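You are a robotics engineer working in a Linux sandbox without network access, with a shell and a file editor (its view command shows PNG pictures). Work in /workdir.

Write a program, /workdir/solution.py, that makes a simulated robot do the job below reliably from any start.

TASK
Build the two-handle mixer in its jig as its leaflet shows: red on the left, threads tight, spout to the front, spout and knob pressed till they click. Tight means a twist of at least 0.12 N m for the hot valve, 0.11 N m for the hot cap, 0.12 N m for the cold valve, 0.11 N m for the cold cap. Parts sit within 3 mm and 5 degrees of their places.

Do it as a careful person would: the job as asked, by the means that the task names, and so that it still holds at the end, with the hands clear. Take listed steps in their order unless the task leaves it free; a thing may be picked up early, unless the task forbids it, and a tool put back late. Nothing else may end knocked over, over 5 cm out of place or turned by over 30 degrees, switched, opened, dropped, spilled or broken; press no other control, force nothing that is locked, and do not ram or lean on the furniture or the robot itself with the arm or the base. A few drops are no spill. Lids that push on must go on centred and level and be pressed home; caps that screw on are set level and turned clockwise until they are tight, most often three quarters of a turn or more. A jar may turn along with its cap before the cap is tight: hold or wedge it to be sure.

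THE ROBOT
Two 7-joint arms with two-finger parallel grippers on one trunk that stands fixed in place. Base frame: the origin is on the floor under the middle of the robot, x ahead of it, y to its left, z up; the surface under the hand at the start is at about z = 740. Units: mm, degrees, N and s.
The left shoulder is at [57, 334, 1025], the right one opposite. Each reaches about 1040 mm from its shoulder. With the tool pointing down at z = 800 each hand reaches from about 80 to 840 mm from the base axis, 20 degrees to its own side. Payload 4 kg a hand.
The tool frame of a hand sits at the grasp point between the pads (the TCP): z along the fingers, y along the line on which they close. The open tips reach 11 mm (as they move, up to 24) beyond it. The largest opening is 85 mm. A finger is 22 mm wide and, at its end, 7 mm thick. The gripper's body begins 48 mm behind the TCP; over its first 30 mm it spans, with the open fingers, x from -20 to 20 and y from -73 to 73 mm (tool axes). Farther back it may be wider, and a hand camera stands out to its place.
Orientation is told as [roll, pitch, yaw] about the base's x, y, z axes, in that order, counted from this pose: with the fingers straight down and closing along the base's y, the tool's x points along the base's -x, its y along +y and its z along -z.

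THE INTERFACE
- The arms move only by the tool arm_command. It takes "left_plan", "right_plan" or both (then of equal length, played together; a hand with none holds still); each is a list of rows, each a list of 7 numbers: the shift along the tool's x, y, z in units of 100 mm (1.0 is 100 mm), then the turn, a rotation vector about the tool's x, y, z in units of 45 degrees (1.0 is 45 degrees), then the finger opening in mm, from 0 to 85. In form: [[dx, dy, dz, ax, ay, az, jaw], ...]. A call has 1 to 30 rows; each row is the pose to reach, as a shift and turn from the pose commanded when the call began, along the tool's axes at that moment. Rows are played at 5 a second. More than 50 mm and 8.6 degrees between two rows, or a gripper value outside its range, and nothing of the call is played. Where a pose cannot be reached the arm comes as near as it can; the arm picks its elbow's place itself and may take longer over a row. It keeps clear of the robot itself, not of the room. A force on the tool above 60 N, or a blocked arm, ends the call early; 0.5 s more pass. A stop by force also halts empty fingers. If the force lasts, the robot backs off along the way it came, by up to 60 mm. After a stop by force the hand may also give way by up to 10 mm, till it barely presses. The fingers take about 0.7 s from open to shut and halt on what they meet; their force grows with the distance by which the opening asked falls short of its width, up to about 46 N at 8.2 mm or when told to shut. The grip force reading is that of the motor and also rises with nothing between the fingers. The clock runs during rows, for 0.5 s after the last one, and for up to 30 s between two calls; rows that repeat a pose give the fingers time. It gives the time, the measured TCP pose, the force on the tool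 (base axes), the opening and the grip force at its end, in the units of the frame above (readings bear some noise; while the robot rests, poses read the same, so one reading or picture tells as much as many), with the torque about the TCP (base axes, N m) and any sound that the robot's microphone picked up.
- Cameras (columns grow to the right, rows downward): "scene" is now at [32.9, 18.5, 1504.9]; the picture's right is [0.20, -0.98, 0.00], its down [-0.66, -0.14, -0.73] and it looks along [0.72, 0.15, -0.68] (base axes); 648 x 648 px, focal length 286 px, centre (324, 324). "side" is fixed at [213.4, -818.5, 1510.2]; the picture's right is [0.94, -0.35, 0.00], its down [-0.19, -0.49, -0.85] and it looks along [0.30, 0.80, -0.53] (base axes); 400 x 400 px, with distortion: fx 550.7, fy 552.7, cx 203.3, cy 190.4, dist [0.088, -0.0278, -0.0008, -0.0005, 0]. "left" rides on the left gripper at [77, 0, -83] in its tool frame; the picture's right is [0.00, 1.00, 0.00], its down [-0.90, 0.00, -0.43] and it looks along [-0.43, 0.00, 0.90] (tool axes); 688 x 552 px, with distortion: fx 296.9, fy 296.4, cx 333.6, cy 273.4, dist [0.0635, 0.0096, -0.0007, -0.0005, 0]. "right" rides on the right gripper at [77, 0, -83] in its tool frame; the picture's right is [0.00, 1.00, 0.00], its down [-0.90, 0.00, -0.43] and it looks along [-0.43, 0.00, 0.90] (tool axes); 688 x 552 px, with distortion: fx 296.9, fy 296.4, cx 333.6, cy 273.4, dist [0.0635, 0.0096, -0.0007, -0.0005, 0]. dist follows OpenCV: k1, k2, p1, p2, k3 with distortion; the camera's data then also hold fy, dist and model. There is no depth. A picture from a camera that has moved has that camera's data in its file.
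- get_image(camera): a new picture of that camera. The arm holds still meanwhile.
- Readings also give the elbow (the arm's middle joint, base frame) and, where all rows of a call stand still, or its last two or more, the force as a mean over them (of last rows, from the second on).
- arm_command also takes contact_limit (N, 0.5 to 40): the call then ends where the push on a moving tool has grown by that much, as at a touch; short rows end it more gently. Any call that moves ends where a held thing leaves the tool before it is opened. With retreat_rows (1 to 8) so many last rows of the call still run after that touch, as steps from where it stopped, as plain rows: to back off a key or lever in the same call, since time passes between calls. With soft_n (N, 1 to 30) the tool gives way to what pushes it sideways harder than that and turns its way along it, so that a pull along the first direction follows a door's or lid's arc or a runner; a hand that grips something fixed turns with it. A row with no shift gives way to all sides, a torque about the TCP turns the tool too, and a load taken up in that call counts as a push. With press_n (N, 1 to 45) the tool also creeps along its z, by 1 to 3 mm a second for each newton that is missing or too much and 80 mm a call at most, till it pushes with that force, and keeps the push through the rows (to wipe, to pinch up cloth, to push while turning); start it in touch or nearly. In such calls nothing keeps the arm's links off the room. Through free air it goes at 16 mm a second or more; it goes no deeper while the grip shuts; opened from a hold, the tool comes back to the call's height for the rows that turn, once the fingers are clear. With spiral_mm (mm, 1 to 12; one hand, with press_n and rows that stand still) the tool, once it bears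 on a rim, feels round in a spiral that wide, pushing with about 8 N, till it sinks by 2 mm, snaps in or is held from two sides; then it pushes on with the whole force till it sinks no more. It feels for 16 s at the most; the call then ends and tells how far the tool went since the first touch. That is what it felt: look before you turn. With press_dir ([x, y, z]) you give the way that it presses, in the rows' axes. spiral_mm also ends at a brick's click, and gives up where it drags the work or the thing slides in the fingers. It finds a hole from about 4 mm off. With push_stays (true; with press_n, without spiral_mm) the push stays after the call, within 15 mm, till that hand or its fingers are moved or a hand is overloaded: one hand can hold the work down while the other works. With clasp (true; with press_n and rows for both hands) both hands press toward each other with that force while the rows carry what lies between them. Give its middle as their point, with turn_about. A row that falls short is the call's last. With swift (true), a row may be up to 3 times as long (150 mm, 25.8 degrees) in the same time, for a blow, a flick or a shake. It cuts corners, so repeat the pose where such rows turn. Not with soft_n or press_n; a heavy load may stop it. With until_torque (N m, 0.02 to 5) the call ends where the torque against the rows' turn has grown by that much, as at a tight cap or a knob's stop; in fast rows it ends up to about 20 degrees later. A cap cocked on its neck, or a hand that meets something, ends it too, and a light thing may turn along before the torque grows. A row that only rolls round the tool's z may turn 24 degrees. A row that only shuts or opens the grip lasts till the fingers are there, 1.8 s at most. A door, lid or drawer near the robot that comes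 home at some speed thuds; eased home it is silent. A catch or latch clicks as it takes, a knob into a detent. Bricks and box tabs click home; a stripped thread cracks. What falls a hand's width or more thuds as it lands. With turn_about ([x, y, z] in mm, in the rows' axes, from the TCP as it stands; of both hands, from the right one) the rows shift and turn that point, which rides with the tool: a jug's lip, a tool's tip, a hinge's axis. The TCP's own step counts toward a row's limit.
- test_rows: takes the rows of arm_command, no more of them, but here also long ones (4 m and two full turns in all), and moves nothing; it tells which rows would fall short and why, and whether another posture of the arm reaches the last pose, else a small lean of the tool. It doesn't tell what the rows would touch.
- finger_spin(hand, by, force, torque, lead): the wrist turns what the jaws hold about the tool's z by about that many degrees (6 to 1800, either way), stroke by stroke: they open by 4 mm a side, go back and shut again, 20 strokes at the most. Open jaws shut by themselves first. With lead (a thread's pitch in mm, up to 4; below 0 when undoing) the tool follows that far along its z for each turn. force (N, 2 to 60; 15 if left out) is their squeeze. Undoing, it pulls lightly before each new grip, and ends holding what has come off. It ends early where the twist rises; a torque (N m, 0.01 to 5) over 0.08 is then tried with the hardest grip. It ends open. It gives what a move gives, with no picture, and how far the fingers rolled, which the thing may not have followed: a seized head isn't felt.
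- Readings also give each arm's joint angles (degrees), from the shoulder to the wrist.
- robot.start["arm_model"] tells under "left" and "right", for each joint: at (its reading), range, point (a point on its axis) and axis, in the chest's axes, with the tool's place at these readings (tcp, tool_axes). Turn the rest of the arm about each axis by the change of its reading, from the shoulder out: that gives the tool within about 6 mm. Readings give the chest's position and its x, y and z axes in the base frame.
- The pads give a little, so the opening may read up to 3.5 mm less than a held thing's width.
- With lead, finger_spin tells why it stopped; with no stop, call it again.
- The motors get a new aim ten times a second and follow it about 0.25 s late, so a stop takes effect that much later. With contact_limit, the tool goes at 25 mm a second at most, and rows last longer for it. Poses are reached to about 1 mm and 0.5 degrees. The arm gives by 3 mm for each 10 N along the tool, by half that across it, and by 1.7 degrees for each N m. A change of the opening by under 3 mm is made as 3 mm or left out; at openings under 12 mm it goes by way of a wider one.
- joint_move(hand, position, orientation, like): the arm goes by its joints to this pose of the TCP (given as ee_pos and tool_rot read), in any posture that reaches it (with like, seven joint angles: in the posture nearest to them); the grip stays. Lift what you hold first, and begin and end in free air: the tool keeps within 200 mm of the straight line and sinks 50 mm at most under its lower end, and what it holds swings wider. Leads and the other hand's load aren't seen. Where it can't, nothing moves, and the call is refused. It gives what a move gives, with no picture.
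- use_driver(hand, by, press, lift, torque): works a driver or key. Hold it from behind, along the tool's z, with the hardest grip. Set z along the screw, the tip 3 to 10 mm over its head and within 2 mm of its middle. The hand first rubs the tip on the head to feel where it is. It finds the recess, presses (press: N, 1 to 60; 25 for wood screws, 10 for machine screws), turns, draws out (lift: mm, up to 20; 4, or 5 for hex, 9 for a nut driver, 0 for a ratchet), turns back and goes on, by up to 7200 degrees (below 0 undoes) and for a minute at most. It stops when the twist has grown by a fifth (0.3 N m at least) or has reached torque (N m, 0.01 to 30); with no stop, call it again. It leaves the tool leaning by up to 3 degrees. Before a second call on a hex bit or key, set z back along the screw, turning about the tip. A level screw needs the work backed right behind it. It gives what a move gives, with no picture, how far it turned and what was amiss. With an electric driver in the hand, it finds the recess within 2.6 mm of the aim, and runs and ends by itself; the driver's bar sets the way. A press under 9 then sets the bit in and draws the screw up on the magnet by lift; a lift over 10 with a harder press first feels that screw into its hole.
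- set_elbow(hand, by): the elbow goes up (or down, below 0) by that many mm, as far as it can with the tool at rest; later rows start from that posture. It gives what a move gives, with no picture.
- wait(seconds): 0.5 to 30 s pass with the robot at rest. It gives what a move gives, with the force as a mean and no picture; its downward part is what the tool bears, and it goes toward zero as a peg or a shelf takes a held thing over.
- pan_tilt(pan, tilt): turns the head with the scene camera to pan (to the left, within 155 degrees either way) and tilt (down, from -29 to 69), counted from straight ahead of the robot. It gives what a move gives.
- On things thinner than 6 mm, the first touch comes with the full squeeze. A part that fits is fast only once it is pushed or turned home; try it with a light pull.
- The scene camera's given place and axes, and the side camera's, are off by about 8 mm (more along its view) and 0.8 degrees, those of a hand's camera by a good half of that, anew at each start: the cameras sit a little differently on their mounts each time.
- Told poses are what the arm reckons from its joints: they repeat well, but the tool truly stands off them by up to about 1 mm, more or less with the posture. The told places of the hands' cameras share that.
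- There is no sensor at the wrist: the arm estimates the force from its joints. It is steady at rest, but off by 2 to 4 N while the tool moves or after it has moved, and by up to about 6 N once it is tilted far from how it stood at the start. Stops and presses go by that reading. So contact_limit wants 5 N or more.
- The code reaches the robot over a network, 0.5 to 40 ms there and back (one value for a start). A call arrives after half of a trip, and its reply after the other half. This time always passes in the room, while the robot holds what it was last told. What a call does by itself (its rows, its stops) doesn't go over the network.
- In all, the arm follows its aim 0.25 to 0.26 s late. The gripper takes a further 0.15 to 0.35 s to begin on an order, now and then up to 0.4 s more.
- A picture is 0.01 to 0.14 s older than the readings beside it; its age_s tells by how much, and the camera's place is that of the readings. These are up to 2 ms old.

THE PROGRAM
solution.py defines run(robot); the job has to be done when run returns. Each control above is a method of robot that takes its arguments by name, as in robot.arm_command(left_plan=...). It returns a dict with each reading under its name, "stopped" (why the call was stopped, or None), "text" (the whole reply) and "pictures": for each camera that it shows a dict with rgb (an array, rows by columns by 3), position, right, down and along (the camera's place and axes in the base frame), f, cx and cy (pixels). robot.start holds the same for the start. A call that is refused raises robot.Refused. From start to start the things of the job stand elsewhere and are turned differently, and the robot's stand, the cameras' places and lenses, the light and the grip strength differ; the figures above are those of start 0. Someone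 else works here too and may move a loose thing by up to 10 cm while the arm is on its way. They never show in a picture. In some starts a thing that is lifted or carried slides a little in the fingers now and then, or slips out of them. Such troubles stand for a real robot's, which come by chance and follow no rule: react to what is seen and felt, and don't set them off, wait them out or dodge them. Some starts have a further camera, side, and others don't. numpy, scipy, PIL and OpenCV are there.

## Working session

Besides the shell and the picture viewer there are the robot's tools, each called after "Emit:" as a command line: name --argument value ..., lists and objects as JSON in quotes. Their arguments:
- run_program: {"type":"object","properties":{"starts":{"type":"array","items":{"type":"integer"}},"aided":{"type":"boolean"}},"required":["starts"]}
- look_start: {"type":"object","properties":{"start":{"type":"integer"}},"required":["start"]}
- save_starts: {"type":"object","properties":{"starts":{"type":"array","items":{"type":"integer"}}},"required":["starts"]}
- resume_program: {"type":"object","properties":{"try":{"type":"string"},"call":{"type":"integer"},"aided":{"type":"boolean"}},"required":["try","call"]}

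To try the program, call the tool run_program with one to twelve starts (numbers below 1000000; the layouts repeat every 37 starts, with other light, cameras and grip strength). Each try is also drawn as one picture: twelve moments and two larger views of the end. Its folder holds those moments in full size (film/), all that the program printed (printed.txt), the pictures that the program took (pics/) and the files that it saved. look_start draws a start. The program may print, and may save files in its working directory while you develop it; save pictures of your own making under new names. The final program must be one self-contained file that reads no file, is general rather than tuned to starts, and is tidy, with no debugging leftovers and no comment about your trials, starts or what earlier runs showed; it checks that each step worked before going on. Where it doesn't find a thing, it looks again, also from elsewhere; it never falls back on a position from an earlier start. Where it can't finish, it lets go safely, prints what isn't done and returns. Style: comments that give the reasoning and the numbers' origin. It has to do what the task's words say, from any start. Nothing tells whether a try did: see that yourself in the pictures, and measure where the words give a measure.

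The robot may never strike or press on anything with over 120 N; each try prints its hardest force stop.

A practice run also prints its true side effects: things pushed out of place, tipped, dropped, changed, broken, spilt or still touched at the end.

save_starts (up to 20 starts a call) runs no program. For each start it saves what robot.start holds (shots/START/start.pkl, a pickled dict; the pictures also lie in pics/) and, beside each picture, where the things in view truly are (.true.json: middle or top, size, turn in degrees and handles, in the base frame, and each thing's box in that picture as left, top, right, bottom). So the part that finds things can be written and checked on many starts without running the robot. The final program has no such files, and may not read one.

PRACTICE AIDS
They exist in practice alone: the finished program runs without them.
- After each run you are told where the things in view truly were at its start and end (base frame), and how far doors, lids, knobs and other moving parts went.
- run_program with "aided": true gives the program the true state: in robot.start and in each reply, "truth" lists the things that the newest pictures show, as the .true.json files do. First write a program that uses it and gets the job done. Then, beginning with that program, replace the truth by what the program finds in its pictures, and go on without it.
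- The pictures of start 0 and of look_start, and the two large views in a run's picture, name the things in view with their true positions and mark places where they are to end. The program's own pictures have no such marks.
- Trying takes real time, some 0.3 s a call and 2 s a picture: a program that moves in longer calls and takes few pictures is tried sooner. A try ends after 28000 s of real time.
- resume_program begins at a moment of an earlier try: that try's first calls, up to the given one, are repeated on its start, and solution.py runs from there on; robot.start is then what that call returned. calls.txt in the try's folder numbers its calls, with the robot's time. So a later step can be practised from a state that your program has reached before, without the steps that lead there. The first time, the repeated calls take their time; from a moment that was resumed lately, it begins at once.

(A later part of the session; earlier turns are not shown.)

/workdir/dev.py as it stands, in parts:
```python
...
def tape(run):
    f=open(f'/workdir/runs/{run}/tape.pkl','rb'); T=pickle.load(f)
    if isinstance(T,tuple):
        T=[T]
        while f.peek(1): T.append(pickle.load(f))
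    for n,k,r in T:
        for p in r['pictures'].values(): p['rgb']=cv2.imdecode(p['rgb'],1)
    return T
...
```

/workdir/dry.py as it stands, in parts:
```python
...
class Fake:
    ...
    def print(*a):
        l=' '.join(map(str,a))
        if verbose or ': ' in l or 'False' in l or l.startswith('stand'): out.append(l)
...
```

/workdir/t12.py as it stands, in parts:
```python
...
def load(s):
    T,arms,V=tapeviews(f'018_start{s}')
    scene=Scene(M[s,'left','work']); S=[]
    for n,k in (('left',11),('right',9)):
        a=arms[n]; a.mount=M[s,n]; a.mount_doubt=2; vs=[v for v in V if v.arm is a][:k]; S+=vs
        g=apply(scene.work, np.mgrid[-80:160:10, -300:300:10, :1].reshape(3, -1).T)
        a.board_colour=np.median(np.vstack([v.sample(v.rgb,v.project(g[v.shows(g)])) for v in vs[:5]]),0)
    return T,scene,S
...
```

```bash
cd /workdir && cat src/g_steps.py src/d_scene.py zdev.py
```

```text
# ------------------------------------------------------------------------------------------
# The leaflet's steps. Heights are those of a part's lower end above the board.
# ------------------------------------------------------------------------------------------
class Step(NamedTuple):
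    name: str
    kind: str
    x: float
    y: float
    home: float          # its height in the end
    entry: float         # the top of what it goes into, onto or past
    proud: float = 0.0   # how far above home it comes to rest before it is screwed or pressed
    pitch: float = 0.0   # of its thread
    clicks: bool = False


ROD_FOOT = 39.5
STEPS = [
    Step("hot valve", "hot valve", 0, PORT_Y, 58, PORT_TOP, 4.5, 1.5),
    Step("cold valve", "cold valve", 0, -PORT_Y, 58, PORT_TOP, 4.5, 1.5),
    Step("hot shroud", "shroud", 0, PORT_Y, PLATE_TOP, 125),
    Step("cold shroud", "shroud", 0, -PORT_Y, PLATE_TOP, 125),
    Step("hot handle", "handle", 0, PORT_Y, 96, 125),
    Step("cold handle", "handle", 0, -PORT_Y, 96, 125),
    Step("hot cap", "hot cap", 0, PORT_Y, 116, 125, 3.1, 1.0),
    Step("cold cap", "cold cap", 0, -PORT_Y, 116, 125, 3.1, 1.0),
    Step("rod", "rod", GUIDE_X, 0, ROD_FOOT, GUIDE_TOP),
    Step("knob", "knob", GUIDE_X, 0, 126, 134.5, 1.5, clicks=True),
    Step("ring", "ring", 0, 0, PLATE_TOP, 112),
    Step("spout", "spout", 0, 0, 59.5, HUB_TOP, 1.5, clicks=True),
]
HOVER = 10.0  # above the entry
# The rod has play in its guide: it stands upright, or leans about this point by up to 2.5 degrees.
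ROD_PIVOT, ROD_LEAN = np.array([GUIDE_X, 0, 51]), 2.5
SPOUT_TOP_GRIP = Grip(18, 18, 101, 125, slant=30, play=16)  # the pads reach into the bend


def seat_berths(step, scene):
    """The seat, in all the turns that the hand may have there. The handles' arms end square to
    the body. The ring may slide down the hub for the last bit, as the fingers have little room."""
    seat = scene.work @ shifted(step.x, step.y, step.home + step.proud)
    turns = {"handle": range(45, 360, 90), "ring": range(0, 360, 5)}.get(step.kind, range(0, 360, 10))
    drops = (0, 6, 12, 18) if step.kind == "ring" else (0,)
    return Berths([frame for drop in drops for frame in spun(raised(seat, drop), turns)],
                  np.repeat(drops, len(turns)) / 10, step.entry + HOVER - step.home - step.proud,
                  -scene.work[:3, 0] if step.kind == "spout" else None)


def free_spots(scene, part):
    """Points on the board with room for the part and the fingers, the handiest first."""
    grid = np.mgrid[-80:121:20, -300:301:20, :1].reshape(3, -1).T
    edge = np.minimum(grid[:, :2] - BOARD_LOW, BOARD_HIGH - grid[:, :2]).min(1)
    spots = apply(scene.work, grid)
    room = np.minimum(cKDTree(scene.obstacles(part)[:, :2]).query(spots[:, :2])[0], edge + 15)
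    cost = (np.maximum(part.shape.radius + 35 - room, 0) * 20 + 2 * grid[:, 0]
            + np.abs(spots[:, 1]))
    return spots[np.argsort(cost)]


def rest_berths(scene, part):
    """Ways to set the part down at a free spot: upright if it stands so, else on its side."""
    spots = free_spots(scene, part)
    other = next(spot for spot in spots if np.linalg.norm(spot - spots[0]) > 120)
    middle = shifted(z=-part.shape.centre[2])
    radius = part.shape.high[1]
    lies = [(shifted(z=radius) @ ON_SIDE @ turned(Z, turn) @ middle, 2) for turn in (0, 180)]
    if part.kind in ("shroud", "handle", "hot cap", "cold cap", "knob", "ring"):
        lies = lies * (part.kind != "handle") + [(UPRIGHT, 0)]
    options = [(shifted(*spot) @ turned(Z, turn) @ lie, cost + extra) for lie, cost in lies
               for spot, extra in ((spots[0], 0), (other, 1)) for turn in range(0, 360, 30)]
    return Berths(*zip(*options), LIFT)


def plan_step(arms, scene, part, step, takers):
    """A plan by which one of the takers brings the part to its seat, and True; or else to where
    it can be taken better, and False."""
    seat = seat_berths(step, scene)
    plan = plan_move(takers, scene, part, seat)
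    if plan:
        return plan, True
    rest = rest_berths(scene, part)
    for _ in range(5):
        plan = plan_move(takers, scene, part, rest)
        if not plan:
            break
        if plan_move(arms, scene, part.at(plan.put @ inv(plan.take) @ part.pose), seat):
            return plan, False
        rest.costs = rest.costs + [3 * (angle(frame[:3, 2], plan.put[:3, 2]) < 40)
                                   for frame in rest.frames]
    raise Trouble(f"the hands can't get at the {step.name}")


def plan_turning(arms, scene, part, grip, start_turns, multiple, most):
    """The arm, its grasp in the part's frame and the longest clockwise stroke that it can make,
    as a multiple of so many degrees. The stroke may begin at any of the start turns."""
    points = scene.obstacles(part)
    points = points[np.linalg.norm(points - part.centre, axis=1) < 250]
    part_points = points[np.linalg.norm(points - part.centre, axis=1) < 40]
    options = []
    for slant in (0, 5, -5, 10, -10, 15, -15, 20, -20, 30, -30):
        roomy = [(cost + crowding(scene, part_points, part.pose @ grasp, grip, 1), grasp)
                 for cost, grasp in grasps(grip, slant)]
        grasp_cost, grasp = min(roomy, key=lambda pair: pair[0])
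        tools = np.array(spun(part.pose, range(0, 360, 10))) @ grasp
        free = np.array([crowding(scene, points, tool, grip, 1) < np.inf for tool in tools])
        for arm in arms:
            efforts = np.array([max(arm.effort(tool), arm.effort(backed_off(tool, APPROACH)))
                                for tool in tools])
            for start in start_turns:
                order = (start // 10 - np.arange(most // 10 + 1)) % 36
                count = np.cumprod((free & (efforts < 1.1))[order]).sum()
                stroke = 10 * (count - 1) // multiple * multiple
                if stroke >= 30:
                    options.append((grasp_cost + efforts[order[:count]].mean() + abs(slant) / 20
                                    + 1.5 * most / stroke, arm, turned(Z, start) @ grasp, stroke))
    if not options:
        raise Trouble(f"the hands can't get at the {part.kind}")
    return min(options, key=lambda option: option[0])[1:]


def plan_knob_press(arms, scene, knob):
    """The arm, and its pose with the shut fingertips on the knob's top."""
    top = apply(knob.pose, knob.shape.high[2] * Z)
    points, boxes, options = scene.obstacles(knob), hand_boxes(0), []
    for arm, side, lean in itertools.product(arms, range(-90, 91, 30), range(0, 21, 5)):
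        tip = lean * np.cross(Z, unit((arm.shoulder - top) * [1, 1, 0]))
        tool = backed_off(tool_pose(top, side, tip), tip_reach(0))
        room = max(hand_clearance(tool, boxes, points), 0.1)
        options.append((strain(arm, tool, LIFT) + lean / 10 + 4 / room, arm, tool))
    cost, arm, tool = min(options, key=lambda option: option[0])
    if cost == np.inf:
        raise Trouble("the hands can't get at the knob")
    return arm, tool


def plan_spout_press(arms, scene, spout, poses):
    """The arm and its grasp on the top of the riser, good for the spout at both poses."""
    points, grip, options = scene.obstacles(spout), SPOUT_TOP_GRIP, []
    for slant, flip in itertools.product(range(-20, 21, 5), (0, 180)):
        flipped = ((cost, turned(Z, flip) @ grasp) for cost, grasp in grasps(grip, slant))
        good = (pair for pair in flipped if spares(spout.at(np.eye(4)), pair[1], grip))
        for (cost, grasp), arm in itertools.product(itertools.islice(good, 1), arms):
            cost += sum(strain(arm, pose @ grasp, 1) + crowding(scene, points, pose @ grasp, grip, 1)
                        for pose in poses)
            options.append((cost + abs(slant) / 10, arm, grasp))
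    cost, arm, grasp = min(options, key=lambda option: option[0])
    if cost == np.inf:
        raise Trouble("the hands can't get at the spout")
    return arm, grasp


# ------------------------------------------------------------------------------------------
# What stands where, and how near the hand may come to it.
# ------------------------------------------------------------------------------------------
AMPLE = 15.0  # a clearance beyond this is no better
HIGHEST_WAY = 1030.0  # keeps the wrist under the shelf, which hangs at z = 1390


def find_board(view):
    """The work frame from the head's picture, to about 15 mm, or None. The board is the one
    large thing on the table that is bluer than the grey room (blue to red: 1.45 times)."""
    cell = 5.0
    ratio = (view.rgb[..., 2] + 3.0) / (view.rgb[..., 0] + 3.0)
    blue = np.pad((ratio > 1.25 * np.median(ratio))[1:-1, 1:-1], 1)  # nothing beyond the border
    grid = np.stack(np.meshgrid(np.arange(200, 1150, cell), np.arange(-800, 800, cell), [0.0],
                                indexing="ij"), -1)[:, :, 0]
    size = ((BOARD_HIGH - BOARD_LOW) / cell).astype(int)
    best, work = 0.7, None  # the parts on it hide up to a fifth of it
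    for yaw in range(-30, 31):
        plane = shifted(z=TABLE_TOP + BOARD_THICKNESS) @ turned(Z, yaw)
        votes = view.sample(blue, view.project(apply(plane, grid))).astype(float)
        share = ndimage.gaussian_filter(ndimage.uniform_filter(votes, size, mode="constant"), 2)
        if share.max() > best:
            middle = grid[np.unravel_index(share.argmax(), share.shape)]
            best, work = share.max(), plane @ shifted(*middle[:2] - (BOARD_LOW + BOARD_HIGH) / 2)
    return work


class Scene:
    def __init__(self, work):
        self.work = work
        self.loose = []  # in the base frame
        # Till the tall spout is found, it is taken to point every way from its stand.
        self.keep_out = [Thing("spout", work @ shifted(*SPOUT_STAND) @ turned(Z, turn))
                         for turn in range(0, 360, 45)]
        # In the work frame, so that they go along if the board slides:
        self.board = Thing("board", np.eye(4), BOARD)
        self.fixtures = {name: Thing(name, np.eye(4), shape) for name, shape in FIXTURES.items()}
        self.mounted = {}

    def placed(self, *things):
        return [thing.at(self.work @ thing.pose) for thing in things]

    @property
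    def fixed(self):
        return self.placed(*self.fixtures.values(), *self.mounted.values())

    def things(self, but=None):
        return [thing for thing in self.fixed + self.loose if not but or thing.tag is not but.tag]

    def obstacles(self, but=None):
        if any(thing.kind == "spout" for thing in self.loose):
            self.keep_out = []
        clouds = [thing.cloud for thing in self.things(but) + self.keep_out]
        return np.vstack(clouds + [apply(self.work, LEAFLET)])

    def floor(self, points, margin=0.0):
        """The height of the board or of the table under the points."""
        xy = apply(inv(self.work), points)[..., :2]
        on_board = ((xy > BOARD_LOW - margin) & (xy < BOARD_HIGH + margin)).all(-1)
        return self.work[2, 3] - BOARD_THICKNESS * ~on_board


CORNERS = np.array(list(itertools.product((0, 1), repeat=3)))


def box_corners(boxes):
    return boxes[:, CORNERS, (0, 1, 2)].reshape(-1, 3)


def hand_clearance(tool, boxes, points):
    """The least distance from the hand to the points, up to AMPLE."""
    local = tool[:3, :3].T @ points.T - (tool[:3, 3] @ tool[:3, :3])[:, None]
    local[1] = np.abs(local[1])
    least = AMPLE
    for low, high in boxes:
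        near = local[:, (local[2] > low[2] - least) & (local[2] < high[2] + least)
                     & (local[0] > low[0] - least) & (local[0] < high[0] + least)]
        outside = np.maximum(low[:, None] - near, near - high[:, None]).clip(0)
        least = np.sqrt((outside * outside).sum(0).min(initial=least ** 2))
    return least


def floor_clearance(scene, tool, boxes):
    corners = apply(tool, box_corners(both_halves(boxes)))
    return (corners[:, 2] - scene.floor(corners, margin=8)).min()


def travel(arm, scene, goal, load=None):
    """Up, across and down to the goal, as low as is clear of everything. load: the held thing,
    in the tool's frame."""
    start, points = arm.aim, scene.obstacles()
    boxes, nearest = hand_boxes(max(arm.jaw, arm.gap)), cKDTree(points)

    def room(tool):
        least = min(hand_clearance(tool, boxes, points), floor_clearance(scene, tool, boxes) / 2)
        if load:
            cloud = apply(tool, load.cloud)
            least = min(least, (cloud[:, 2].min() - scene.work[2, 3]) / 2,
                        nearest.query(cloud, distance_upper_bound=AMPLE)[0].min())
        return least

    def clear(tool):
        """12 mm of room on the way; near its ends, about as much as they have themselves."""
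        return room(tool) > min(12, *(
            there - 3 + np.abs(apply(tool, [CAMERA_IN_TOOL, Z]) - ends).max() / 10
            for ends, there in limits))

    def passable(*legs):
        return all(clear(arm.drawn_in(pose)) for leg in legs for pose in arm.way(*leg, 12))

    def way_out(end):
        """The end itself, or a pose farther back if the hand is under something there."""
        outs = (backed_off(end, back) for back in (0, 40, 80))
        return next((out for out in outs if passable((out, raised(out, 100)), (end, out))), end)

    limits = [(apply(end, [CAMERA_IN_TOOL, Z]), room(end)) for end in (start, goal)]
    first, last = way_out(start), way_out(goal)
    for height in np.arange(min(first[2, 3], last[2, 3], HIGHEST_WAY - 1), HIGHEST_WAY, 15):
        up, over = (arm.drawn_in(raised(end, max(height - end[2, 3], 0))) for end in (first, last))
        if passable((up, over), (first, up), (over, last)):
            break
    else:
        raise Trouble(f"no clear way for the {arm.name} hand")
    stops = [start, first, up, over, last, goal]
    arm.follow([arm.drawn_in(pose) for a, b in zip(stops, stops[1:]) if np.abs(a - b).max() > 1e-6
                for pose in arm.way(a, b, 30 if load else ROW_SHIFT)])


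def viewpoints(arms, scene, point, distance, count, subject=None):
    """Up to count poses of one arm that aim at the point from well different directions.
    The camera sees the tool's axis from 50 mm beyond the TCP on, between the open fingers."""
    points, boxes = scene.obstacles(), hand_boxes(OPEN)
    screens = scene.things(subject) if subject else []
    options = []
    for arm in arms:
        back = unit((arm.shoulder - point) * [1, 1, 0])
        for lean, around in [(0, 0), (15, 0)] + list(itertools.product((25, 40), (-50, 0, 50))):
            tip = lean * np.cross(Z, apply(turned(Z, around), back))
            for roll in range(-135, 136, 45):
                tool = backed_off(tool_pose(point, heading(-back) + roll, tip), distance)
                cost = arm.effort(tool) + lean / 40 + np.linalg.norm(point - arm.shoulder) / 100
                if (cost < np.inf and hand_clearance(tool, boxes, points) >= AMPLE
                        and floor_clearance(scene, tool, boxes) > AMPLE):
                    eye = apply(tool, CAMERA_IN_TOOL)
                    if subject:
                        cost += 4 * screened(subject.sample, eye, screens).mean()
                    options.append((cost, arm, tool, unit(eye - point)))
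    chosen = []
    while options and len(chosen) < count:
        chosen.append(min(options, key=lambda option: option[0] + sum(
            3 * np.exp(-(angle(option[3], other[3]) / 30) ** 2) for other in chosen)))
        options = [option for option in options
                   if option[1] is chosen[0][1] and option is not chosen[-1]]
    return [(arm, tool) for _, arm, tool, _ in chosen]


def calibrate(arm, scene, views):
    """Fit the camera's place on the hand, and the board's place on the table, to the fixtures
    in the views. Returns how well the ports fit in the end."""
    work = scene.work
    board = apply(work, np.mgrid[-80:160:10, -300:300:10, :1].reshape(3, -1).T)
    arm.board_colour = np.median(np.vstack(
        [view.sample(view.rgb, view.project(board[view.shows(board)])) for view in views]), 0)
    spread = np.array([3, 3, 6, 0.5, 0.5, 0.5, 20, 20, 2])

    def frame(x):
        return work @ shifted(*x[6:8]) @ turned(Z, x[8])

    def mount(x):
        return shifted(*x[:3]) @ turned(x[3:6])

    def to_camera(x, view):
        return inv(view.told @ mount(x)) @ frame(x)

    def update(x):
        arm.mount, scene.work = mount(x), frame(x)
        return scene.work

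    def misses(x):
        return np.r_[x / spread, np.ravel([view.pixels(apply(to_camera(x, view), point)) - seen
                                           for view, point, seen in sightings]) / 2]

    # The small round fixtures, each sought by itself, bring the fit near; all edges finish it.
    x = np.zeros(len(spread))
    for reach in (40, 14):
        sightings = []
        for view, mark in itertools.product(views, scene.fixed[:6]):
            if view.shows(mark.centre, 20):
                (score,), (pose,) = slide(mark.shape, mark.pose[None], [view], reach)
                if score > 0.2:
                    sightings.append((view, mark.shape.centre, view.project(mark.at(pose).centre)))
        x = least_squares(misses, x, loss="soft_l1", x_scale=spread).x
        update(x)
    solve(scene.fixtures.values(), views, to_camera, x, spread, (4, 3, 3, 2, 1.5, 1.5), update,
          scene.fixed + scene.keep_out)
    arm.mount_doubt = 2.0
    return min(agreement(port, views, scene.fixed) for port in scene.fixed[:2])


def track(scene, views, load=()):
    """Refit the work frame: the board is loose, and the arm's reckoning errs with its posture."""
    work = scene.work
    centred = [thing for thing in scene.mounted.values() if thing.kind.endswith(("valve", "cap"))]

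    def frame(x):
        return work @ shifted(*x[:2]) @ turned(Z, x[2])

    x = solve([*scene.fixtures.values(), *centred], views,
              lambda x, view: inv(view.camera) @ frame(x), np.zeros(3), (1, 1, 0.05),
              (5, 3, 2, 1.5), frame, scene.things() + list(load))
    scene.work = frame(x)


# ---- development harness (not part of the final file) ----
import pickle as _pk, time as _tm, traceback as _tb, resource as _rs
np.set_printoptions(precision=1, suppress=True, linewidth=200, legacy='1.25')
_run, _print = run, print
def _unpack(fn,upto):
    T=[]; f=open(fn,'rb')
    while len(T)<upto: T.append(_pk.load(f))
    return T
def _decoded(r): return dict(r,pictures={c:dict(p,rgb=cv2.imdecode(p['rgb'],1)) for c,p in r['pictures'].items()})
class _Proxy:
    def __init__(s, robot, tape=None):
        s._r=robot; s.Refused=robot.Refused; s.log=open('log.txt','w'); s.f=open('tape.pkl','wb'); s.n=0; s.old=tape or []
        s.start=_decoded(s.old[0][2]) if s.old else robot.start
        s.record('start',{},s.start); s.t0=_tm.process_time(); s.now=0; s.w0=_tm.time()
    def record(s,name,kw,r):
        pics={c:dict(p,rgb=cv2.imencode('.png',np.ascontiguousarray(p['rgb']),[cv2.IMWRITE_PNG_COMPRESSION,1])[1]) for c,p in (r.get('pictures') or {}).items()}
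        _pk.dump((name,kw,dict(r,pictures=pics)),s.f); s.f.flush(); s.n+=1
    def __getattr__(s, name):
        def call(**kw):
            while s.n<len(s.old) and s.old[s.n][0]=='dev': s.record('dev',s.old[s.n][1],_decoded(s.old[s.n][2]))
            n=s.n
            if n<len(s.old):
                if s.old[n][0]!=name: raise SystemExit(f'tape differs at {n}: {name} / {s.old[n][0]}')
                r=_decoded(s.old[n][2])
            else:
                if s.now>_BUDGET: raise SystemExit('budget')
                r=getattr(s._r,name)(**kw)
            s.now=r.get('time_s',s.now)
            s.record(name,kw,r)
            h=kw.get('hand') or kw.get('camera') or ('left' if 'left_plan' in kw else 'right')
            if h in ('left','right') and h+'_ee_pos' in r:
                notes=[l[:110] for l in r['text'].split('\n') if not l.startswith(('left_','right_','time_s','chest','head pan','stops so')) and 'joints allow' not in l]
                rows=kw.get(h+'_plan',[]); o={k:v for k,v in kw.items() if not k.endswith('_plan') and k not in('hand','camera','press_dir')}
                s.log.write(f"{n} t{r['time_s']} w{_tm.time()-s.w0:.0f} {h[0].upper()} {name[:5]}{len(rows) or ''} {o or ''} {r[h+'_ee_pos']} {r[h+'_tool_rot']} F{r[h+'_ft_force']} T{r[h+'_torque'][2]} g{r[h+'_finger_gap']} q{[round(q) for q in r[h+'_joint angles']]} e{[round(q) for q in r[h+'_elbow']]} {notes or ''}\n".replace(', ',','))
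                if _SPY and 'truth' in r and n>=len(s.old) and rows and 885<r[h+'_ee_pos'][2]<900 and rows[-1][6] in (0,34) and 23<r[h+'_finger_gap']<35.5 and not 25<r[h+'_finger_gap']<33.3:
                    p=s._r.get_image(camera=h); s.record('dev',{'camera':h},p)
                    s.log.write(f"## {[(t['name'][:6],t['centre'][1:],t['yaw']) for t in p['truth'] if t['name'] in ('cross handle','hot valve','cold valve','hot cap','cold cap') and abs(t['centre'][1]-r[h+'_ee_pos'][1])<30]}\n")
            else: s.log.write(f'{n} {name} {r["text"][:300]!r}\n')
            s.log.flush(); return r
        return call
_RESUME=None; _BUDGET=2000; _SPY=True
def run(robot):
    global print
    P=_Proxy(robot,_unpack(_RESUME[0],_RESUME[1]+1) if _RESUME else None)
    def print(*a,**k):
        P.log.write('# '+' '.join(map(str,a))+'\n'); P.log.flush(); lines.append(' '.join(map(str,a)))
    lines=[]
    try: _run(P)
    except BaseException: print(_tb.format_exc())
    _print(lines[-1][-300:] if lines else '', f'| cpu {_tm.process_time()-P.t0:.0f}s {_rs.getrusage(0).ru_maxrss//1024}MB')
```

```bash
cd /workdir && ls runs | tail -20; grep -n "^#" runs/021_start5/log.txt | grep -A70 "plan knob" | cut -c1-150 | head -90
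```

```text
020_start1
020_start11
020_start13
020_start20
020_start25
020_start26
020_start3
020_start32
020_start5
020_start6
020_start7
021_start11
021_start14
021_start20
021_start25
021_start3
021_start32
021_start5
021_start6
021_start9
543:# plan knob False right 4.4 [ 747.8 -185.8  758.3] 90 lean 10 0
546:#   before 0.77 [ 1.1 -0.7  1.2]
553:#   lower 1.3
567:# plan knob True right 5.2 [620.1  -8.7 760.7] 90 lean 40 50
570:#   before 0.14 [-0.   0.   0.2]
577:#   in hand [26.1 41.8] 1 [-1.   0.   1.8] [-0.   2.8  0. ]
581:#   lower 8.5
586:#   spiral 8.5 [1.6 2.6 8.5]
590:#   in hand [60.8 60.8] 0 [-0.   0.   1.1] [-0.  -0.2 -0. ]
595:#   lower 2.6
600:# measure knob 1.3 0.87 off [ 3.7 -0.6] yaw 0.2 [698.7  49.5]
606:#   press 15 [-1.7 -0.8 14.5] [-0.1 -0.1 -0.6] False
608:#   press 25 [-3.1 -1.1 24.4] [-0.  -0.4 -1.6] False
610:#   press 33 [-3.9 -0.5 32.9] [ 0.7 -0.6 -1.8] False
612:#   press 45 [-1.4 -0.7  5.4] [ 1.2 -0.8 -0.1] False
614:#   press 45 [-2.5 -1.6  5.8] [ 2.2 -0.9  0.4] False
620:# measure knob 1.8 0.89 off [ 3.6 -1.1] yaw 0.7 [700.4  50.4]
621:# stand up left 3.9 2.5 lean 18
633:# measure knob 3.3 0.82 off [ 0.  -0.4] yaw -0.2 [700.5  50.7]
634:# knob: the knob didn't click
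641:#   press 15 [-1.4 -1.  15.1] [ 0.7 -0.5 -0.4] False
643:#   press 25 [-1.6 -0.4 25.8] [ 0.3  0.1 -1.1] False
645:#   press 33 [-1.4  0.3 32.7] [ 0.5 -0.1 -1.3] False
647:#   press 45 [ 0.1 -0.6  4.3] [ 2.1 -0.5  0.5] False
649:#   press 45 [-1.4  0.   2.6] [ 4.1 -0.4  1.2] False
655:# measure knob 1.5 0.78 off [ 0.1 -0.9] yaw 0.3 [700.2  50.7]
656:# knob: the knob didn't click
663:#   press 15 [ 0.1 -1.3 15. ] [ 0.2 -0.6 -1.3] False
665:#   press 25 [ 0.  -0.3 24.5] [ 0.5 -1.  -1.7] False
667:#   press 33 [-0.4 -0.9 31.1] [ 0.7  0.5 -1.8] False
669:#   press 45 [-0.8  0.   3.5] [ 1.9  0.2 -0.2] False
671:#   press 45 [-0.6  0.3  5.1] [ 4.  -1.1  0.2] False
677:# measure knob 1.6 0.64 off [ 3.4 -3.3] yaw -0.6 [700.3  50.5]
678:# stand up left 4.0 3.1 lean 18
690:# measure knob 0.4 0.84 off [-0.5  0.3] yaw -0.2 [700.5  50.6]
691:# knob: the knob didn't click
698:#   press 15 [-0.3 -0.5 15.4] [ 0.7 -0.9 -1. ] False
700:#   press 25 [-2.4 -0.5 24.7] [ 1.  -0.5 -1.4] False
702:#   press 33 [-1.   0.4 32.2] [-0.2  0.7 -1.4] False
704:#   press 45 [-0.4  0.8  4.7] [ 2.2 -0.3  0.1] False
706:#   press 45 [-0.4  0.   7.9] [ 4.6 -0.3  0.4] False
712:# measure knob 1.7 0.89 off [3.9 0.6] yaw -0.2 [700.3  50.2]
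713:# stand up left 4.0 2.6 lean 17
725:# measure knob 1.9 0.8 off [-0.  -0.6] yaw -0.6 [700.   49.9]
726:# knob: the knob didn't click
733:#   press 15 [-1.2  0.4 14.5] [ 0.6 -0.7 -0.9] False
735:#   press 25 [-0.9 -2.4 24. ] [ 0.1 -0.6 -1.2] False
737:#   press 33 [-3.2  0.1 32.4] [ 0.8  0.6 -1.4] False
739:#   press 45 [ 1.1 -0.1  3.3] [ 2.5 -0.2 -0.5] False
741:#   press 45 [-1.3 -1.8  5.8] [ 3.4 -0.7 -0.4] False
747:# measure knob 1.1 0.85 off [ 4.4 -0.5] yaw -1.1 [700.  50.]
748:# stand up left 4.1 2.9 lean 17
760:# measure knob 3.6 0.79 off [ 0.4 -0.8] yaw -0.5 [700.6  50.6]
761:# knob: the knob didn't click
768:#   press 15 [ 0.3 -0.6 14.5] [ 0.1 -0.2 -0.9] False
770:#   press 25 [ 0.6 -1.3 25. ] [ 0.5 -0.9 -1.5] False
772:#   press 33 [ 0.6  0.  33.3] [ 0.5 -0.3 -1.7] False
774:#   press 45 [-2.3  0.7  3.8] [ 1.5 -0.3 -1.1] False
776:#   press 45 [-3.4 -0.3  3.9] [ 2.8 -1.  -2.8] True
782:# measure knob 1.4 0.89 off [ 2.3 -0.7] yaw -0.3 [700.2  50.2]
783:# stand up left 4.0 1.6 lean 13
795:# measure knob 2.3 0.82 off [-0.4 -0.9] yaw 0.1 [700.2  51.1]
800:# plan ring True left 5.6 [733.7 389.7 759.6] 0 lean 10 10
803:#   before 0.71 [-0.1 -0.1  0. ]
810:#   in hand [63.3 65.6] 0 [-0.  -0.1 -0.9] [0.  0.7 0. ]
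813:#   lower -3.6
817:# measure ring -0.1 0.51 off [0. 0.] yaw -0.2 [700.2  50.3]
822:# plan spout True left 3.4 [839.4 235.9 832.3] 3 lean 40 40
825:#   before 0.69 [-0.   0.2  0.2]
832:#   in hand [72.6 72.7] 0 [-0.4 -0.  -1.2] [-0.   0.2  0.1]
835:#   lower -2.1
843:# measure spout 0.0 0.6 off [-36.   24.2] yaw 145.9 [700.2  50.3]
844:# spout left -34 10
851:#   press 15 [-0.8  0.  14.8] [-1.   0.9 -0.5] False
```

```bash
cd /workdir && sed -n 761,781p runs/021_start5/log.txt | cut -c1-330; cat > t28.py <<'E'
import sys,pickle
f=open(f'runs/{sys.argv[1]}/tape.pkl','rb'); T=[]
while True:
    try: T.append(pickle.load(f))
    except EOFError: break
for n in map(int,sys.argv[2:]):
    print(n,T[n][0],{k:(v if not k.endswith('plan') else [[round(x,3) for x in r] for r in (v[0],v[-1])]) for k,v in T[n][1].items()}); print(T[n][2]['text'])
E
```

```text
# knob: the knob didn't click
618 t1173.2 w2599 L arm_c1  [720.4,55.4,943.1] [15.1,0.0,-112.9] F[0.9,-0.9,0.6] T0.14 g85.3 q[28,50,15,49,-13,66,-83] e[350,182,1291] 
619 t1174.8 w2600 L arm_c5  [710.8,59.6,982.4] [15.2,0.0,-112.9] F[0.5,-0.7,-0.8] T0.2 g85.3 q[28,48,15,48,-13,70,-84] e[338,188,1307] 
620 t1179.3 w2603 L arm_c20  [729.1,52.4,946.3] [-13.8,5.8,89.4] F[-0.4,-1.3,-0.2] T0.37 g0.0 q[18,53,-15,44,13,69,62] e[382,235,1278] 
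621 t1180.0 w2604 L arm_c1  [729.5,52.2,929.9] [-13.9,5.7,89.4] F[0.6,-0.2,2.3] T0.16 g0.0 q[17,54,-14,46,13,66,62] e[384,234,1276] 
622 t1181.0 w2606 L arm_c2 {'contact_limit': 8.0} [730.1,52.1,921.3] [-14.1,5.8,89.4] F[0.8,-1.6,5.3] T0.34 g0.0 q[17,54,-14,48,13,65,61] e[385,235,1274] 
623 t1183.1 w2612 L arm_c8 {'press_n': 15} [729.9,52.0,920.3] [-14.8,6.1,89.4] F[0.3,-0.6,14.5] T0.26 g0.0 q[17,53,-14,49,14,63,61] e[383,236,1277] 
#   press 15 [ 0.3 -0.6 14.5] [ 0.1 -0.2 -0.9] False
624 t1185.2 w2618 L arm_c8 {'press_n': 25} [730.0,51.4,919.6] [-15.6,6.4,89.3] F[0.6,-1.3,25.0] T0.2 g0.0 q[17,53,-14,51,14,61,61] e[381,238,1281] 
#   press 25 [ 0.6 -1.3 25. ] [ 0.5 -0.9 -1.5] False
625 t1187.3 w2624 L arm_c8 {'press_n': 33} [729.8,52.1,919.3] [-16.1,6.6,89.2] F[0.6,0.0,33.3] T0.17 g0.0 q[17,52,-14,52,14,60,61] e[379,239,1284] 
#   press 33 [ 0.6  0.  33.3] [ 0.5 -0.3 -1.7] False
626 t1189.9 w2632 L arm_c8 {'press_n': 45} [730.3,52.3,919.8] [-17.4,6.9,89.1] F[-2.3,0.7,3.8] T0.26 g0.0 q[17,51,-14,54,14,57,60] e[374,242,1290] ['stopped in row 8 (left hand): the arm was blocked; the commanded pose is now the measured one']
#   press 45 [-2.3  0.7  3.8] [ 1.5 -0.3 -1.1] False
627 t1192.5 w2640 L arm_c8 {'press_n': 45} [730.3,52.0,917.6] [-20.5,8.1,88.8] F[-3.4,-0.3,3.9] T0.19 g0.0 q[16,49,-14,60,15,50,59] e[365,246,1302] ['heard: snap','stopped in row 8 (left hand): the arm was blocked; the commanded pose is now the measured one']
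#   press 45 [-3.4 -0.3  3.9] [ 2.8 -1.  -2.8] True
628 t1193.6 w2642 L arm_c3  [730.9,52.3,950.6] [-20.5,8.0,88.7] F[1.3,-2.6,-0.1] T0.22 g0.0 q[16,48,-15,57,14,55,60] e[359,249,1310] 
629 t1195.1 w2643 L arm_c4  [721.5,55.5,942.0] [-10.8,10.7,111.1] F[-1.1,-0.5,1.5] T0.05 g85.3 q[18,51,-10,48,9,66,41] e[372,231,1290] 
630 get_image 'taken'
631 t1199.2 w2646 L arm_c17  [721.9,55.4,942.0] [14.8,0.1,-112.9] F[0.9,-0.6,0.8] T0.29 g85.3 q[28,51,16,48,-14,67,-83] e[352,179,1287] 
632 get_image 'taken'
```

```bash
cd /workdir && python t28.py 021_start5 625 626 627 | cut -c1-400; for r in 9 14 20 3 6 11; do echo == $r; grep "press [0-9]" runs/021_start$r/log.txt | head -12 | cut -c1-100; done
```

```text
625 arm_command {'left_plan': [[-0.005, 0.005, -0.002, 0.0, 0.0, 0.0, 0.0], [-0.014, 0.017, -0.006, 0.0, 0.0, 0.0, 0.0]], 'press_n': 33, 'press_dir': [-0.11146893220632495, 0.2672438905538721, 0.9571600598198879]}
time_s: 1187.3
left_ee_pos: [729.8, 52.1, 919.3]
left_tool_rot: [-16.1, 6.6, 89.2]
left_ft_force: [0.6, 0.0, 33.3]
left_torque: [0.0, 0.35, 0.17]
left_finger_gap: 0.0
left_grip_force: 36.2
left_joint angles: [16.8, 52.2, -14.4, 52.0, 13.7, 59.7, 60.6]
left_elbow: [379.1, 239.2, 1284.0]
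right_ee_pos: [339.8, -429.8, 990.7]
right_tool_rot: [0.0, -0.1, 179.9]
right_ft_force: [-0.2, -0.2, -1.1]
right_torque: [0.08, -0.01, -0.09]
right_finger_gap: 39.4
right_grip_force: 0.0
right_joint angles: [1.7, 2.2, 22.5, 115.5, -0.9, 62.6, 21.1]
right_elbow: [78.9, -335.0, 1445.1]
left joints allow a turn about the tool's z of: [130.0, -260.0]
chest position: [-0.7, 0.0, 1024.8]
chest axes: [[1.0, 0.0, 0.0008], [0.0, 1.0, 0.0], [-0.0008, 0.0, 1.0]]
head pan, tilt: [0.0, 42.0]
stops so far: 10
626 arm_command {'left_plan': [[-0.003, 0.007, -0.002, 0.0, 0.0, 0.0, 0.0], [-0.011, 0.022, -0.008, 0.0, 0.0, 0.0, 0.0]], 'press_n': 45, 'press_dir': [-0.11493715049286388, 0.27547682409249175, 0.9544118454967407]}
time_s: 1189.9
left_ee_pos: [730.3, 52.3, 919.8]
left_tool_rot: [-17.4, 6.9, 89.1]
left_ft_force: [-2.3, 0.7, 3.8]
left_torque: [-0.1, 0.11, 0.26]
left_finger_gap: 0.0
left_grip_force: 33.7
left_joint angles: [16.7, 51.1, -14.4, 54.5, 14.1, 57.1, 60.1]
left_elbow: [373.8, 242.1, 1289.9]
right_ee_pos: [340.2, -429.9, 990.5]
right_tool_rot: [0.0, -0.1, 179.9]
right_ft_force: [0.3, -0.4, -1.3]
right_torque: [-0.02, 0.03, 0.0]
right_finger_gap: 39.4
right_grip_force: 0.1
right_joint angles: [1.7, 2.2, 22.5, 115.5, -0.9, 62.6, 21.1]
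right_elbow: [78.9, -335.0, 1445.1]
left joints allow a turn about the tool's z of: [130.0, -260.0]
chest position: [0.0, 0.0, 1024.8]
chest axes: [[1.0, 0.0, 0.0], [0.0, 1.0, 0.0], [0.0, 0.0, 1.0]]
head pan, tilt: [0.0, 42.0]
stops so far: 11
stopped in row 8 (left hand): the arm was blocked; the commanded pose is now the measured one
627 arm_command {'left_plan': [[-0.009, 0.024, -0.009, 0.0, 0.0, 0.0, 0.0], [-0.029, 0.076, -0.027, 0.0, 0.0, 0.0, 0.0]], 'press_n': 45, 'press_dir': [-0.12013683883464518, 0.2968749420486202, 0.9473290920997023]}
time_s: 1192.5
left_ee_pos: [730.3, 52.0, 917.6]
left_tool_rot: [-20.5, 8.1, 88.8]
left_ft_force: [-3.4, -0.3, 3.9]
left_torque: [0.06, 0.24, 0.19]
left_finger_gap: 0.0
left_grip_force: 33.6
left_joint angles: [16.3, 49.0, -14.1, 60.5, 14.8, 50.0, 58.8]
left_elbow: [364.9, 246.0, 1301.9]
right_ee_pos: [340.1, -429.9, 990.5]
right_tool_rot: [0.0, -0.1, 179.9]
right_ft_force: [-0.3, -1.1, -0.4]
right_torque: [0.12, 0.04, -0.11]
right_finger_gap: 39.4
right_grip_force: 0.1
right_joint angles: [1.7, 2.2, 22.5, 115.5, -0.9, 62.6, 21.1]
right_elbow: [78.9, -335.0, 1445.1]
left joints allow a turn about the tool's z of: [130.0, -270.0]
chest position: [-0.1, 0.0, 1024.8]
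chest axes: [[1.0, 0.0, 0.0001], [0.0, 1.0, 0.0], [-0.0001, 0.0, 1.0]]
head pan, tilt: [0.0, 42.0]
heard: snap
stops so far: 12
stopped in row 8 (left hand): the arm was blocked; the commanded pose is now the measured one
== 9
#   press 15 [-1.4  1.4 14.2] [ 0.4  0.1 -1.2] False
#   press 25 [-1.5  0.2 24.9] [ 0.5 -0.4 -1.6] False
#   press 33 [-2.2  1.1 33.8] [-0.1  0.3 -1.7] False
#   press 45 [-0.3 -0.8  3.1] [ 1.4 -1.   0.2] False
#   press 45 [-0.5 -0.5  3.2] [ 3.5 -2.  -0.2] False
#   press 15 [-1.5  1.1 14.2] [ 0.4 -0.5 -1. ] False
#   press 25 [-1.4  0.7 25.2] [-0.1 -1.1 -1.4] False
#   press 33 [-2.   0.2 34.1] [ 0.4  0.4 -1.6] False
#   press 45 [-2.4  0.4  4.1] [ 2.3 -0.2  0.7] False
#   press 45 [-0.1 -0.4  3. ] [ 4.2 -0.3  0.8] False
#   press 15 [-0.8  0.2 14.1] [ 0.4 -0.3 -1.1] False
#   press 25 [-0.7  0.8 25.2] [ 0.7 -0.8 -1.7] False
== 14
#   press 15 [-0.8 -1.1 14.8] [ 0.2 -0.  -1.1] False
#   press 25 [-0.4 -1.4 25.1] [ 0.3  0.4 -1.3] False
#   press 33 [-0.9 -1.4 33. ] [ 0.4  0.4 -1.5] False
#   press 45 [ 1.5 -0.4  3. ] [ 1.5  1.  -0.3] False
#   press 45 [-0.6 -0.5  2.5] [ 3.9  1.3 -0.2] False
#   press 15 [-0.5 -0.7 14.2] [ 0.2  0.5 -1.4] False
#   press 25 [-0.8 -0.1 24.4] [ 0.5  0.2 -1.8] False
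#   press 33 [-1.  -0.2 33. ] [ 1.   0.1 -1.8] False
#   press 45 [ 0.4 -0.3  3. ] [ 1.4  1.3 -0.4] False
#   press 45 [-0.7  0.1  2.9] [ 3.5  1.8 -0.4] False
#   press 15 [ 0.2  0.5 15.4] [ 0.3  0.8 -1.1] False
#   press 25 [-0.2  0.9 25. ] [-0.1  0.2 -1.4] False
== 20
#   press 15 [-1.1  2.2 15. ] [ 0.7 -0.8 -0.7] False
#   press 25 [-1.2  2.8 24.6] [ 0.6 -0.1 -1.9] False
#   press 33 [-1.1  2.4 32.6] [-0.1 -0.9 -2. ] False
#   press 45 [-1.6  3.   3.5] [ 1.7 -0.9 -0.1] False
#   press 45 [-0.4  1.5  3.4] [ 2.8  0.1 -0.3] False
#   press 15 [-0.9  1.8 14.9] [ 0.4 -0.3 -1.1] False
#   press 25 [-0.9  1.  24.7] [ 0.4 -0.9 -2. ] False
#   press 33 [-0.5  1.4 32.9] [ 0.4 -0.4 -2. ] False
#   press 45 [1.  2.6 0.8] [ 1.6 -0.2 -0.4] False
#   press 45 [-1.5  3.5  0.3] [ 2.6 -1.4 -1.2] False
#   press 15 [-0.7  1.9 13.8] [ 0.4 -0.3 -1.3] False
#   press 25 [-1.1  2.6 25.1] [ 1.   0.1 -1.7] False
== 3
#   press 15 [-0.4  0.7 14.8] [ 0.   0.5 -0.8] False
#   press 25 [ 0.   1.2 24.1] [ 0.1 -0.3 -1.4] False
#   press 33 [ 0.1  1.7 32.3] [-0.2  0.5 -1.7] True
#   press 15 [-1.   2.8 14.9] [-0.5  0.3 -0.5] False
#   press 25 [-0.4  3.3 25.2] [-0.2  0.3 -0.8] False
#   press 33 [ 2.9  2.1 31.2] [ 2.5 -0.  -3.9] True
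== 6
#   press 15 [ 1.   0.2 14.9] [ 1.4 -0.5 -1.6] True
#   press 15 [ 2.7  1.6 15.3] [ 1.4  1.1 -1.2] True
== 11
#   press 15 [-0.1 -1.7 15.3] [-1.2  0.6 -1.7] True
#   press 15 [-1.4  1.4 15.2] [-0.6 -0.2 -0.5] False
#   press 25 [-2.   1.8 24.4] [-0.6 -0.3 -0.9] False
#   press 33 [ 3.4  1.  32.9] [ 2.8 -0.3 -3.4] True
```

```bash
cd /workdir && sed -n 1,326p src/a_base.py | grep -n "" | sed -n 95,326p | cut -d: -f2- 
```

```text
    line = np.vstack([np.linspace(a, b, int(np.linalg.norm(b - a) / 4), endpoint=False)
                      for a, b in zip(corners, corners[1:])])
    if corner:
        core = np.clip(line, corner - half, half - corner)
        line = core + corner * unit(line - core)
    rings = [apply(place, np.c_[line * scale, np.full(len(line), z)])
             for scale, z in ((hollow, bottom), (1, bottom), (1, top), (hollow, top))]
    return rings, [material] * 4


class Shape:
    """A surface made of sheets of rings: its faces, its possible edges and its voxels."""

    VOXEL = 0.8

    def __init__(self, *sheets, opaque=True):
        faces, edges, self.grids, self.opaque = [], [], [], opaque
        for rings, materials in sheets:
            grid, paint = [rings[0]], []
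            for a, b, material in zip(rings, rings[1:], materials):
                steps = int(np.ceil(np.linalg.norm(b - a, axis=1).max() / 3))
                grid += list(np.linspace(a, b, steps + 1)[1:])
                paint += [material] * steps
            grid = np.array(grid)
            self.grids.append(grid)
            ahead = np.roll(grid, -1, 1)
            area = np.cross(ahead[:-1] - grid[1:], ahead[1:] - grid[:-1]) / 2
            normal = unit(area)
            paint = np.broadcast_to(np.array(paint)[:, None, None], normal.shape[:2] + (1,))
            middle = (grid[1:] + grid[:-1] + ahead[1:] + ahead[:-1]) / 4
            faces.append(np.dstack([middle, area, paint]).reshape(-1, 7))
            # Each edge with its ends, its two faces and their materials: round, then along.
            edges.append(np.dstack([grid[1:-1], ahead[1:-1], normal[:-1], normal[1:],
                                    paint[:-1], paint[1:]]).reshape(-1, 14))
            edges.append(np.dstack([grid[:-1], grid[1:], np.roll(normal, 1, 1), normal,
                                    paint, paint]).reshape(-1, 14))
        faces, edges = np.vstack(faces), np.vstack(edges)
        self.points, self.paint = faces[:, :3], faces[:, 6].astype(int)
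        self.normals, self.areas = unit(faces[:, 3:6]), np.linalg.norm(faces[:, 3:6], axis=1)
        edges = edges[(edges[:, 12:] != VAGUE).any(1)]
        self.edge_points = (edges[:, :3] + edges[:, 3:6]) / 2
        self.edge_steps = edges[:, 3:6] - edges[:, :3]
        self.edge_faces = edges[:, 6:12].reshape(-1, 2, 3)
        self.creased = ((self.edge_faces.prod(1).sum(1) < np.cos(np.radians(25)))
                        | (edges[:, 12] != edges[:, 13]) & (edges[:, 13] != LETTER))
        vertices = np.vstack([grid.reshape(-1, 3) for grid in self.grids])
        self.low, self.high = vertices.min(0), vertices.max(0)
        self.centre = (self.low + self.high) / 2
        self.radius = np.linalg.norm(vertices - self.centre, axis=1).max()
        # One vertex for each 2.5 mm cell is dense enough to test clearances.
        self.cloud = vertices[np.unique(np.round(vertices / 2.5), axis=0, return_index=True)[1]]
        self.sample = self.cloud[np.linspace(0, len(self.cloud) - 1, 48).astype(int)]

    @cached_property
    def voxels(self):
        solid = np.zeros(((self.high - self.low) / self.VOXEL).astype(int) + 4, bool)
        for grid in self.grids:
            closed = np.concatenate([grid, grid[:, :1]], 1).astype(np.float32)
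            dense = cv2.resize(closed, None, fx=8, fy=6).reshape(-1, 3)
            solid[tuple(((dense - self.low) / self.VOXEL + 1.5).astype(int).T)] = True
        return ndimage.binary_fill_holes(solid)

    def hides(self, points, eye):
        """Which of the points (in the shape's frame) this solid hides from the eye."""
        ray = unit(eye - points)
        with np.errstate(divide="ignore", invalid="ignore"):
            ends = np.stack([(self.low - points) / ray, (self.high - points) / ray])
        enter, leave = np.maximum(ends.min(0).max(1), 0.5), ends.max(0).min(1)
        hidden = (leave > enter) & self.opaque
        if hidden.any():
            steps = np.linspace(enter[hidden], leave[hidden], int(min(self.radius, 40)) + 10)
            cells = (points[hidden] + steps[..., None] * ray[hidden] - self.low) / self.VOXEL + 1.5
            hidden[hidden] = self.voxels[tuple(cells.astype(int).T)].any(1)
        return hidden

    def outline(self, eye):
        """Indices of the edges that show from the eye: creases and the silhouette."""
        facing = np.einsum("nij,nj->ni", self.edge_faces, eye - self.edge_points) > 0
        drawn = np.flatnonzero((facing[:, 0] != facing[:, 1]) | (facing[:, 0] & self.creased))
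        lifted = self.edge_points[drawn] + 1.2 * unit(self.edge_faces[drawn].sum(1))
        return drawn[~self.hides(lifted, eye)]


def valve_shape(colour):
    return Shape(lathe([(0, 0), (8, 0), (9, 1), (9, 12), (-11, 12), (-11, 21, colour), (-11, 32),
                        (6.5, 32), (6.5, 37.7), (3.8, 37.7, BRASS), (3.8, 57), (2.6, 57),
                        (2.6, 66.2), (1.8, 67), (0, 67)], BRASS))


def cap_shape(colour):
    return Shape(lathe([(0, 0), (3.3, 0, colour), (12, 0), (12, 13), (10.6, 15), (4, 15, LETTER),
                        (0, 15)], HOLE))


def handle_shape():
    hub = lathe([(4.3, 1.2), (5.5, 0), (11, 0), (11, 20), (5.5, 20), (4.3, 18.8), (4.3, 1.2)],
                CHROME)
    arm = [(0, 9), (3.5, 9)] + [(5.5 * np.sin(phi), 23.5 - 5.5 * np.cos(phi))
                                for phi in np.linspace(0.69, np.pi, 9)]
    return Shape(hub, *(lathe(arm, CHROME, shifted(z=10) @ turned(Z, spin) @ turned(Y, 90), 16)
                        for spin in (0, 90, 180, 270)))


def spout_shape():
    """Spigot, collar and riser on the z axis; a half circle towards x; the nozzle."""
    rings, materials = lathe([(0, 0), (8, 0), (9, 1), (9, 26, CHROME), (16, 26), (16, 29),
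                              (9, 37), (9, 113)], BRASS, facets=24)
    tube = rings[-1]
    rings += [apply(turned_about((45, 0, 113), Y, bend), tube) for bend in range(6, 181, 6)]
    nozzle, _ = lathe([(9, 118), (10.7, 118), (10.7, 133), (0, 133)], CHROME,
                      turned_about((45, 0, 113), Y, 180), 24)
    rings += nozzle
    return Shape((rings, materials + [CHROME] * (len(rings) - len(materials))))


def tube(x, y, outer, inner, bottom, top, material):
    return lathe([(inner, bottom), (outer, bottom), (outer, top), (inner, top), (inner, bottom)],
                 material, shifted(x, y))


TABLE_TOP = 740.0
# The work frame lies on the board's top, under the spout's hub; x points to the back.
BOARD_LOW, BOARD_HIGH = np.array([-120.0, -340.0]), np.array([200.0, 340.0])
BOARD_THICKNESS = 10.0
PORT_Y, PORT_TOP, PLATE_TOP, HUB_TOP = 51.0, 70.0, 56.0, 86.0
GUIDE_X, GUIDE_TOP = 34.0, 63.0
HOT_HOLDER, COLD_HOLDER = (-65.0, 140.0), (-65.0, -140.0)
ROD_STAND, SPOUT_STAND = (130.0, -150.0), (140.0, 140.0)


def fixture_shapes():
    """What is fixed to the board: the body in its jig, and the parts' wooden holders."""
    def socket(x, y, outer, mouth, bore, top, material, sides):
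        return lathe([(0, 38), (outer, 38, sides), (outer, top, material), (mouth, top, VAGUE),
                      (bore, top - mouth + bore), (bore, 40), (0, 40)], VAGUE, shifted(x, y))

    sheets = {
        "hot port": socket(0, PORT_Y, 14.5, 10.6, 9.5, PORT_TOP, BRASS, BRASS),
        "cold port": socket(0, -PORT_Y, 14.5, 10.6, 9.5, PORT_TOP, BRASS, BRASS),
        "hot holder": tube(*HOT_HOLDER, 17, 9.5, 0, 13, WOOD),
        "cold holder": tube(*COLD_HOLDER, 17, 9.5, 0, 13, WOOD),
        "rod stand": tube(*ROD_STAND, 10, 3, 0, 24, WOOD),
        "spout stand": tube(*SPOUT_STAND, 17, 9.5, 0, 24, WOOD),
        "hub": socket(0, 0, 16, 10.7, 9.5, HUB_TOP, CHROME, VAGUE),
        "guide": socket(GUIDE_X, 0, 8, 4, 3.3, GUIDE_TOP, CHROME, VAGUE),
        "jig": block(50, 170, 0, 36, WOOD),
        "plate": block(51, 159, 36, PLATE_TOP, VAGUE, corner=14),
        "hot peg": tube(25, 160, 3.5, 0.1, 0, 12, VAGUE),
        "cold peg": tube(25, -160, 3.5, 0.1, 0, 12, VAGUE),
    }
    return {name: Shape(sheet) for name, sheet in sheets.items()}


SHAPES = {
    "hot valve": valve_shape(RED),
    "cold valve": valve_shape(BLUE),
    "shroud": Shape(lathe([(19.5, 0), (21.7, 0), (19, 32.3), (16, 38), (7, 38), (7, 36), (15, 36),
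                           (17, 32), (19.5, 0)], CHROME)),
    "handle": handle_shape(),
    "hot cap": cap_shape(RED),
    "cold cap": cap_shape(BLUE),
    "rod": Shape(lathe([(0, 0), (2.5, 0), (2.5, 81), (5, 81), (5, 85), (2.5, 85), (2.5, 94),
                        (1.5, 95), (0, 95)], CHROME, facets=20)),
    "knob": Shape(lathe([(0, 10), (2.8, 10), (2.8, 0), (7.5, 0), (7.5, 15.5), (4, 20), (0, 20)],
                        WHITE, facets=24)),
    "ring": Shape(lathe([(16.8, 1), (17.8, 0), (21, 0), (21, 16), (17.8, 16), (16.8, 15),
                         (16.8, 1)], CHROME, facets=48)),
    "spout": spout_shape(),
}
FIXTURES = fixture_shapes()
BOARD = Shape(block(*BOARD_HIGH - BOARD_LOW, -BOARD_THICKNESS, 0, PLAIN, hollow=0.99,
                    place=shifted(*(BOARD_LOW + BOARD_HIGH) / 2)), opaque=False)
# The leaflet leans on the wall behind the board; it is taken wider than it is.
LEAFLET = np.array([(225 + 0.55 * z, y, z) for y in range(-300, 301, 10) for z in range(0, 270, 10)])


class Thing:
    """A shape at a pose. Its tag stays the same wherever it is put."""

    def __init__(self, kind, pose, shape=None, tag=None):
        self.kind, self.pose, self.shape = kind, pose, shape or SHAPES[kind]
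        self.tag = tag or object()

    def at(self, pose):
        return Thing(self.kind, pose, self.shape, self.tag)

    @property
    def centre(self):
        return apply(self.pose, self.shape.centre)

    @property
    def cloud(self):
        return apply(self.pose, self.shape.cloud)

    @property
    def sample(self):
        return apply(self.pose, self.shape.sample)


# ------------------------------------------------------------------------------------------
# The hand, in its tool frame, as measured in pictures taken by the other hand.
# ------------------------------------------------------------------------------------------
CAMERA_IN_TOOL = np.array([77.0, 0.0, -83.0])
PAD_HALF_WIDTH, PAD_LENGTH = 11.0, 37.0


def tip_reach(opening):
    """How far the tips stand beyond the TCP: the fingers swing on 57 mm links, which gives
    the stated 11 mm when open and 24 mm when nearly shut."""
    return np.sqrt(57.15 ** 2 - (opening / 2 - 5.4) ** 2) - 32.5


def hand_boxes(opening):
    """The hand as boxes [low, high] for y >= 0; the other half is their mirror image."""
    y, tip = opening / 2, tip_reach(opening)
    return np.array([
        [(-11, y, tip - 38), (11, y + 7, tip)],                     # pad
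        [(-9, y + 7, tip - 38), (9, y + 14.5, tip - 6)],            # finger behind the pad
        [(-14, y + 1, tip - 54), (14, y + 31, tip - 38)],           # knuckle
        [(-18, y * 0.7, -48), (18, min(y + 43, 76), tip - 54)],     # links
        [(-20, 0, -100), (20, min(y + 56, 76), -48)],               # palm
        [(-42, 0, -350), (42, 42, -98)],                            # wrist
        [(-56, 0, -120), (-30, 20, -83)],                           # plug
        [(30, 0, -128), (98, 14, -83)],                             # camera and its bracket
        [(30, 0, -168), (80, 47, -136)],                            # the arm's sensor head
    ], float)


def both_halves(boxes):
    mirrored = boxes.copy()
    mirrored[:, :, 1] = -boxes[:, ::-1, 1]
    return np.concatenate([boxes, mirrored])
```

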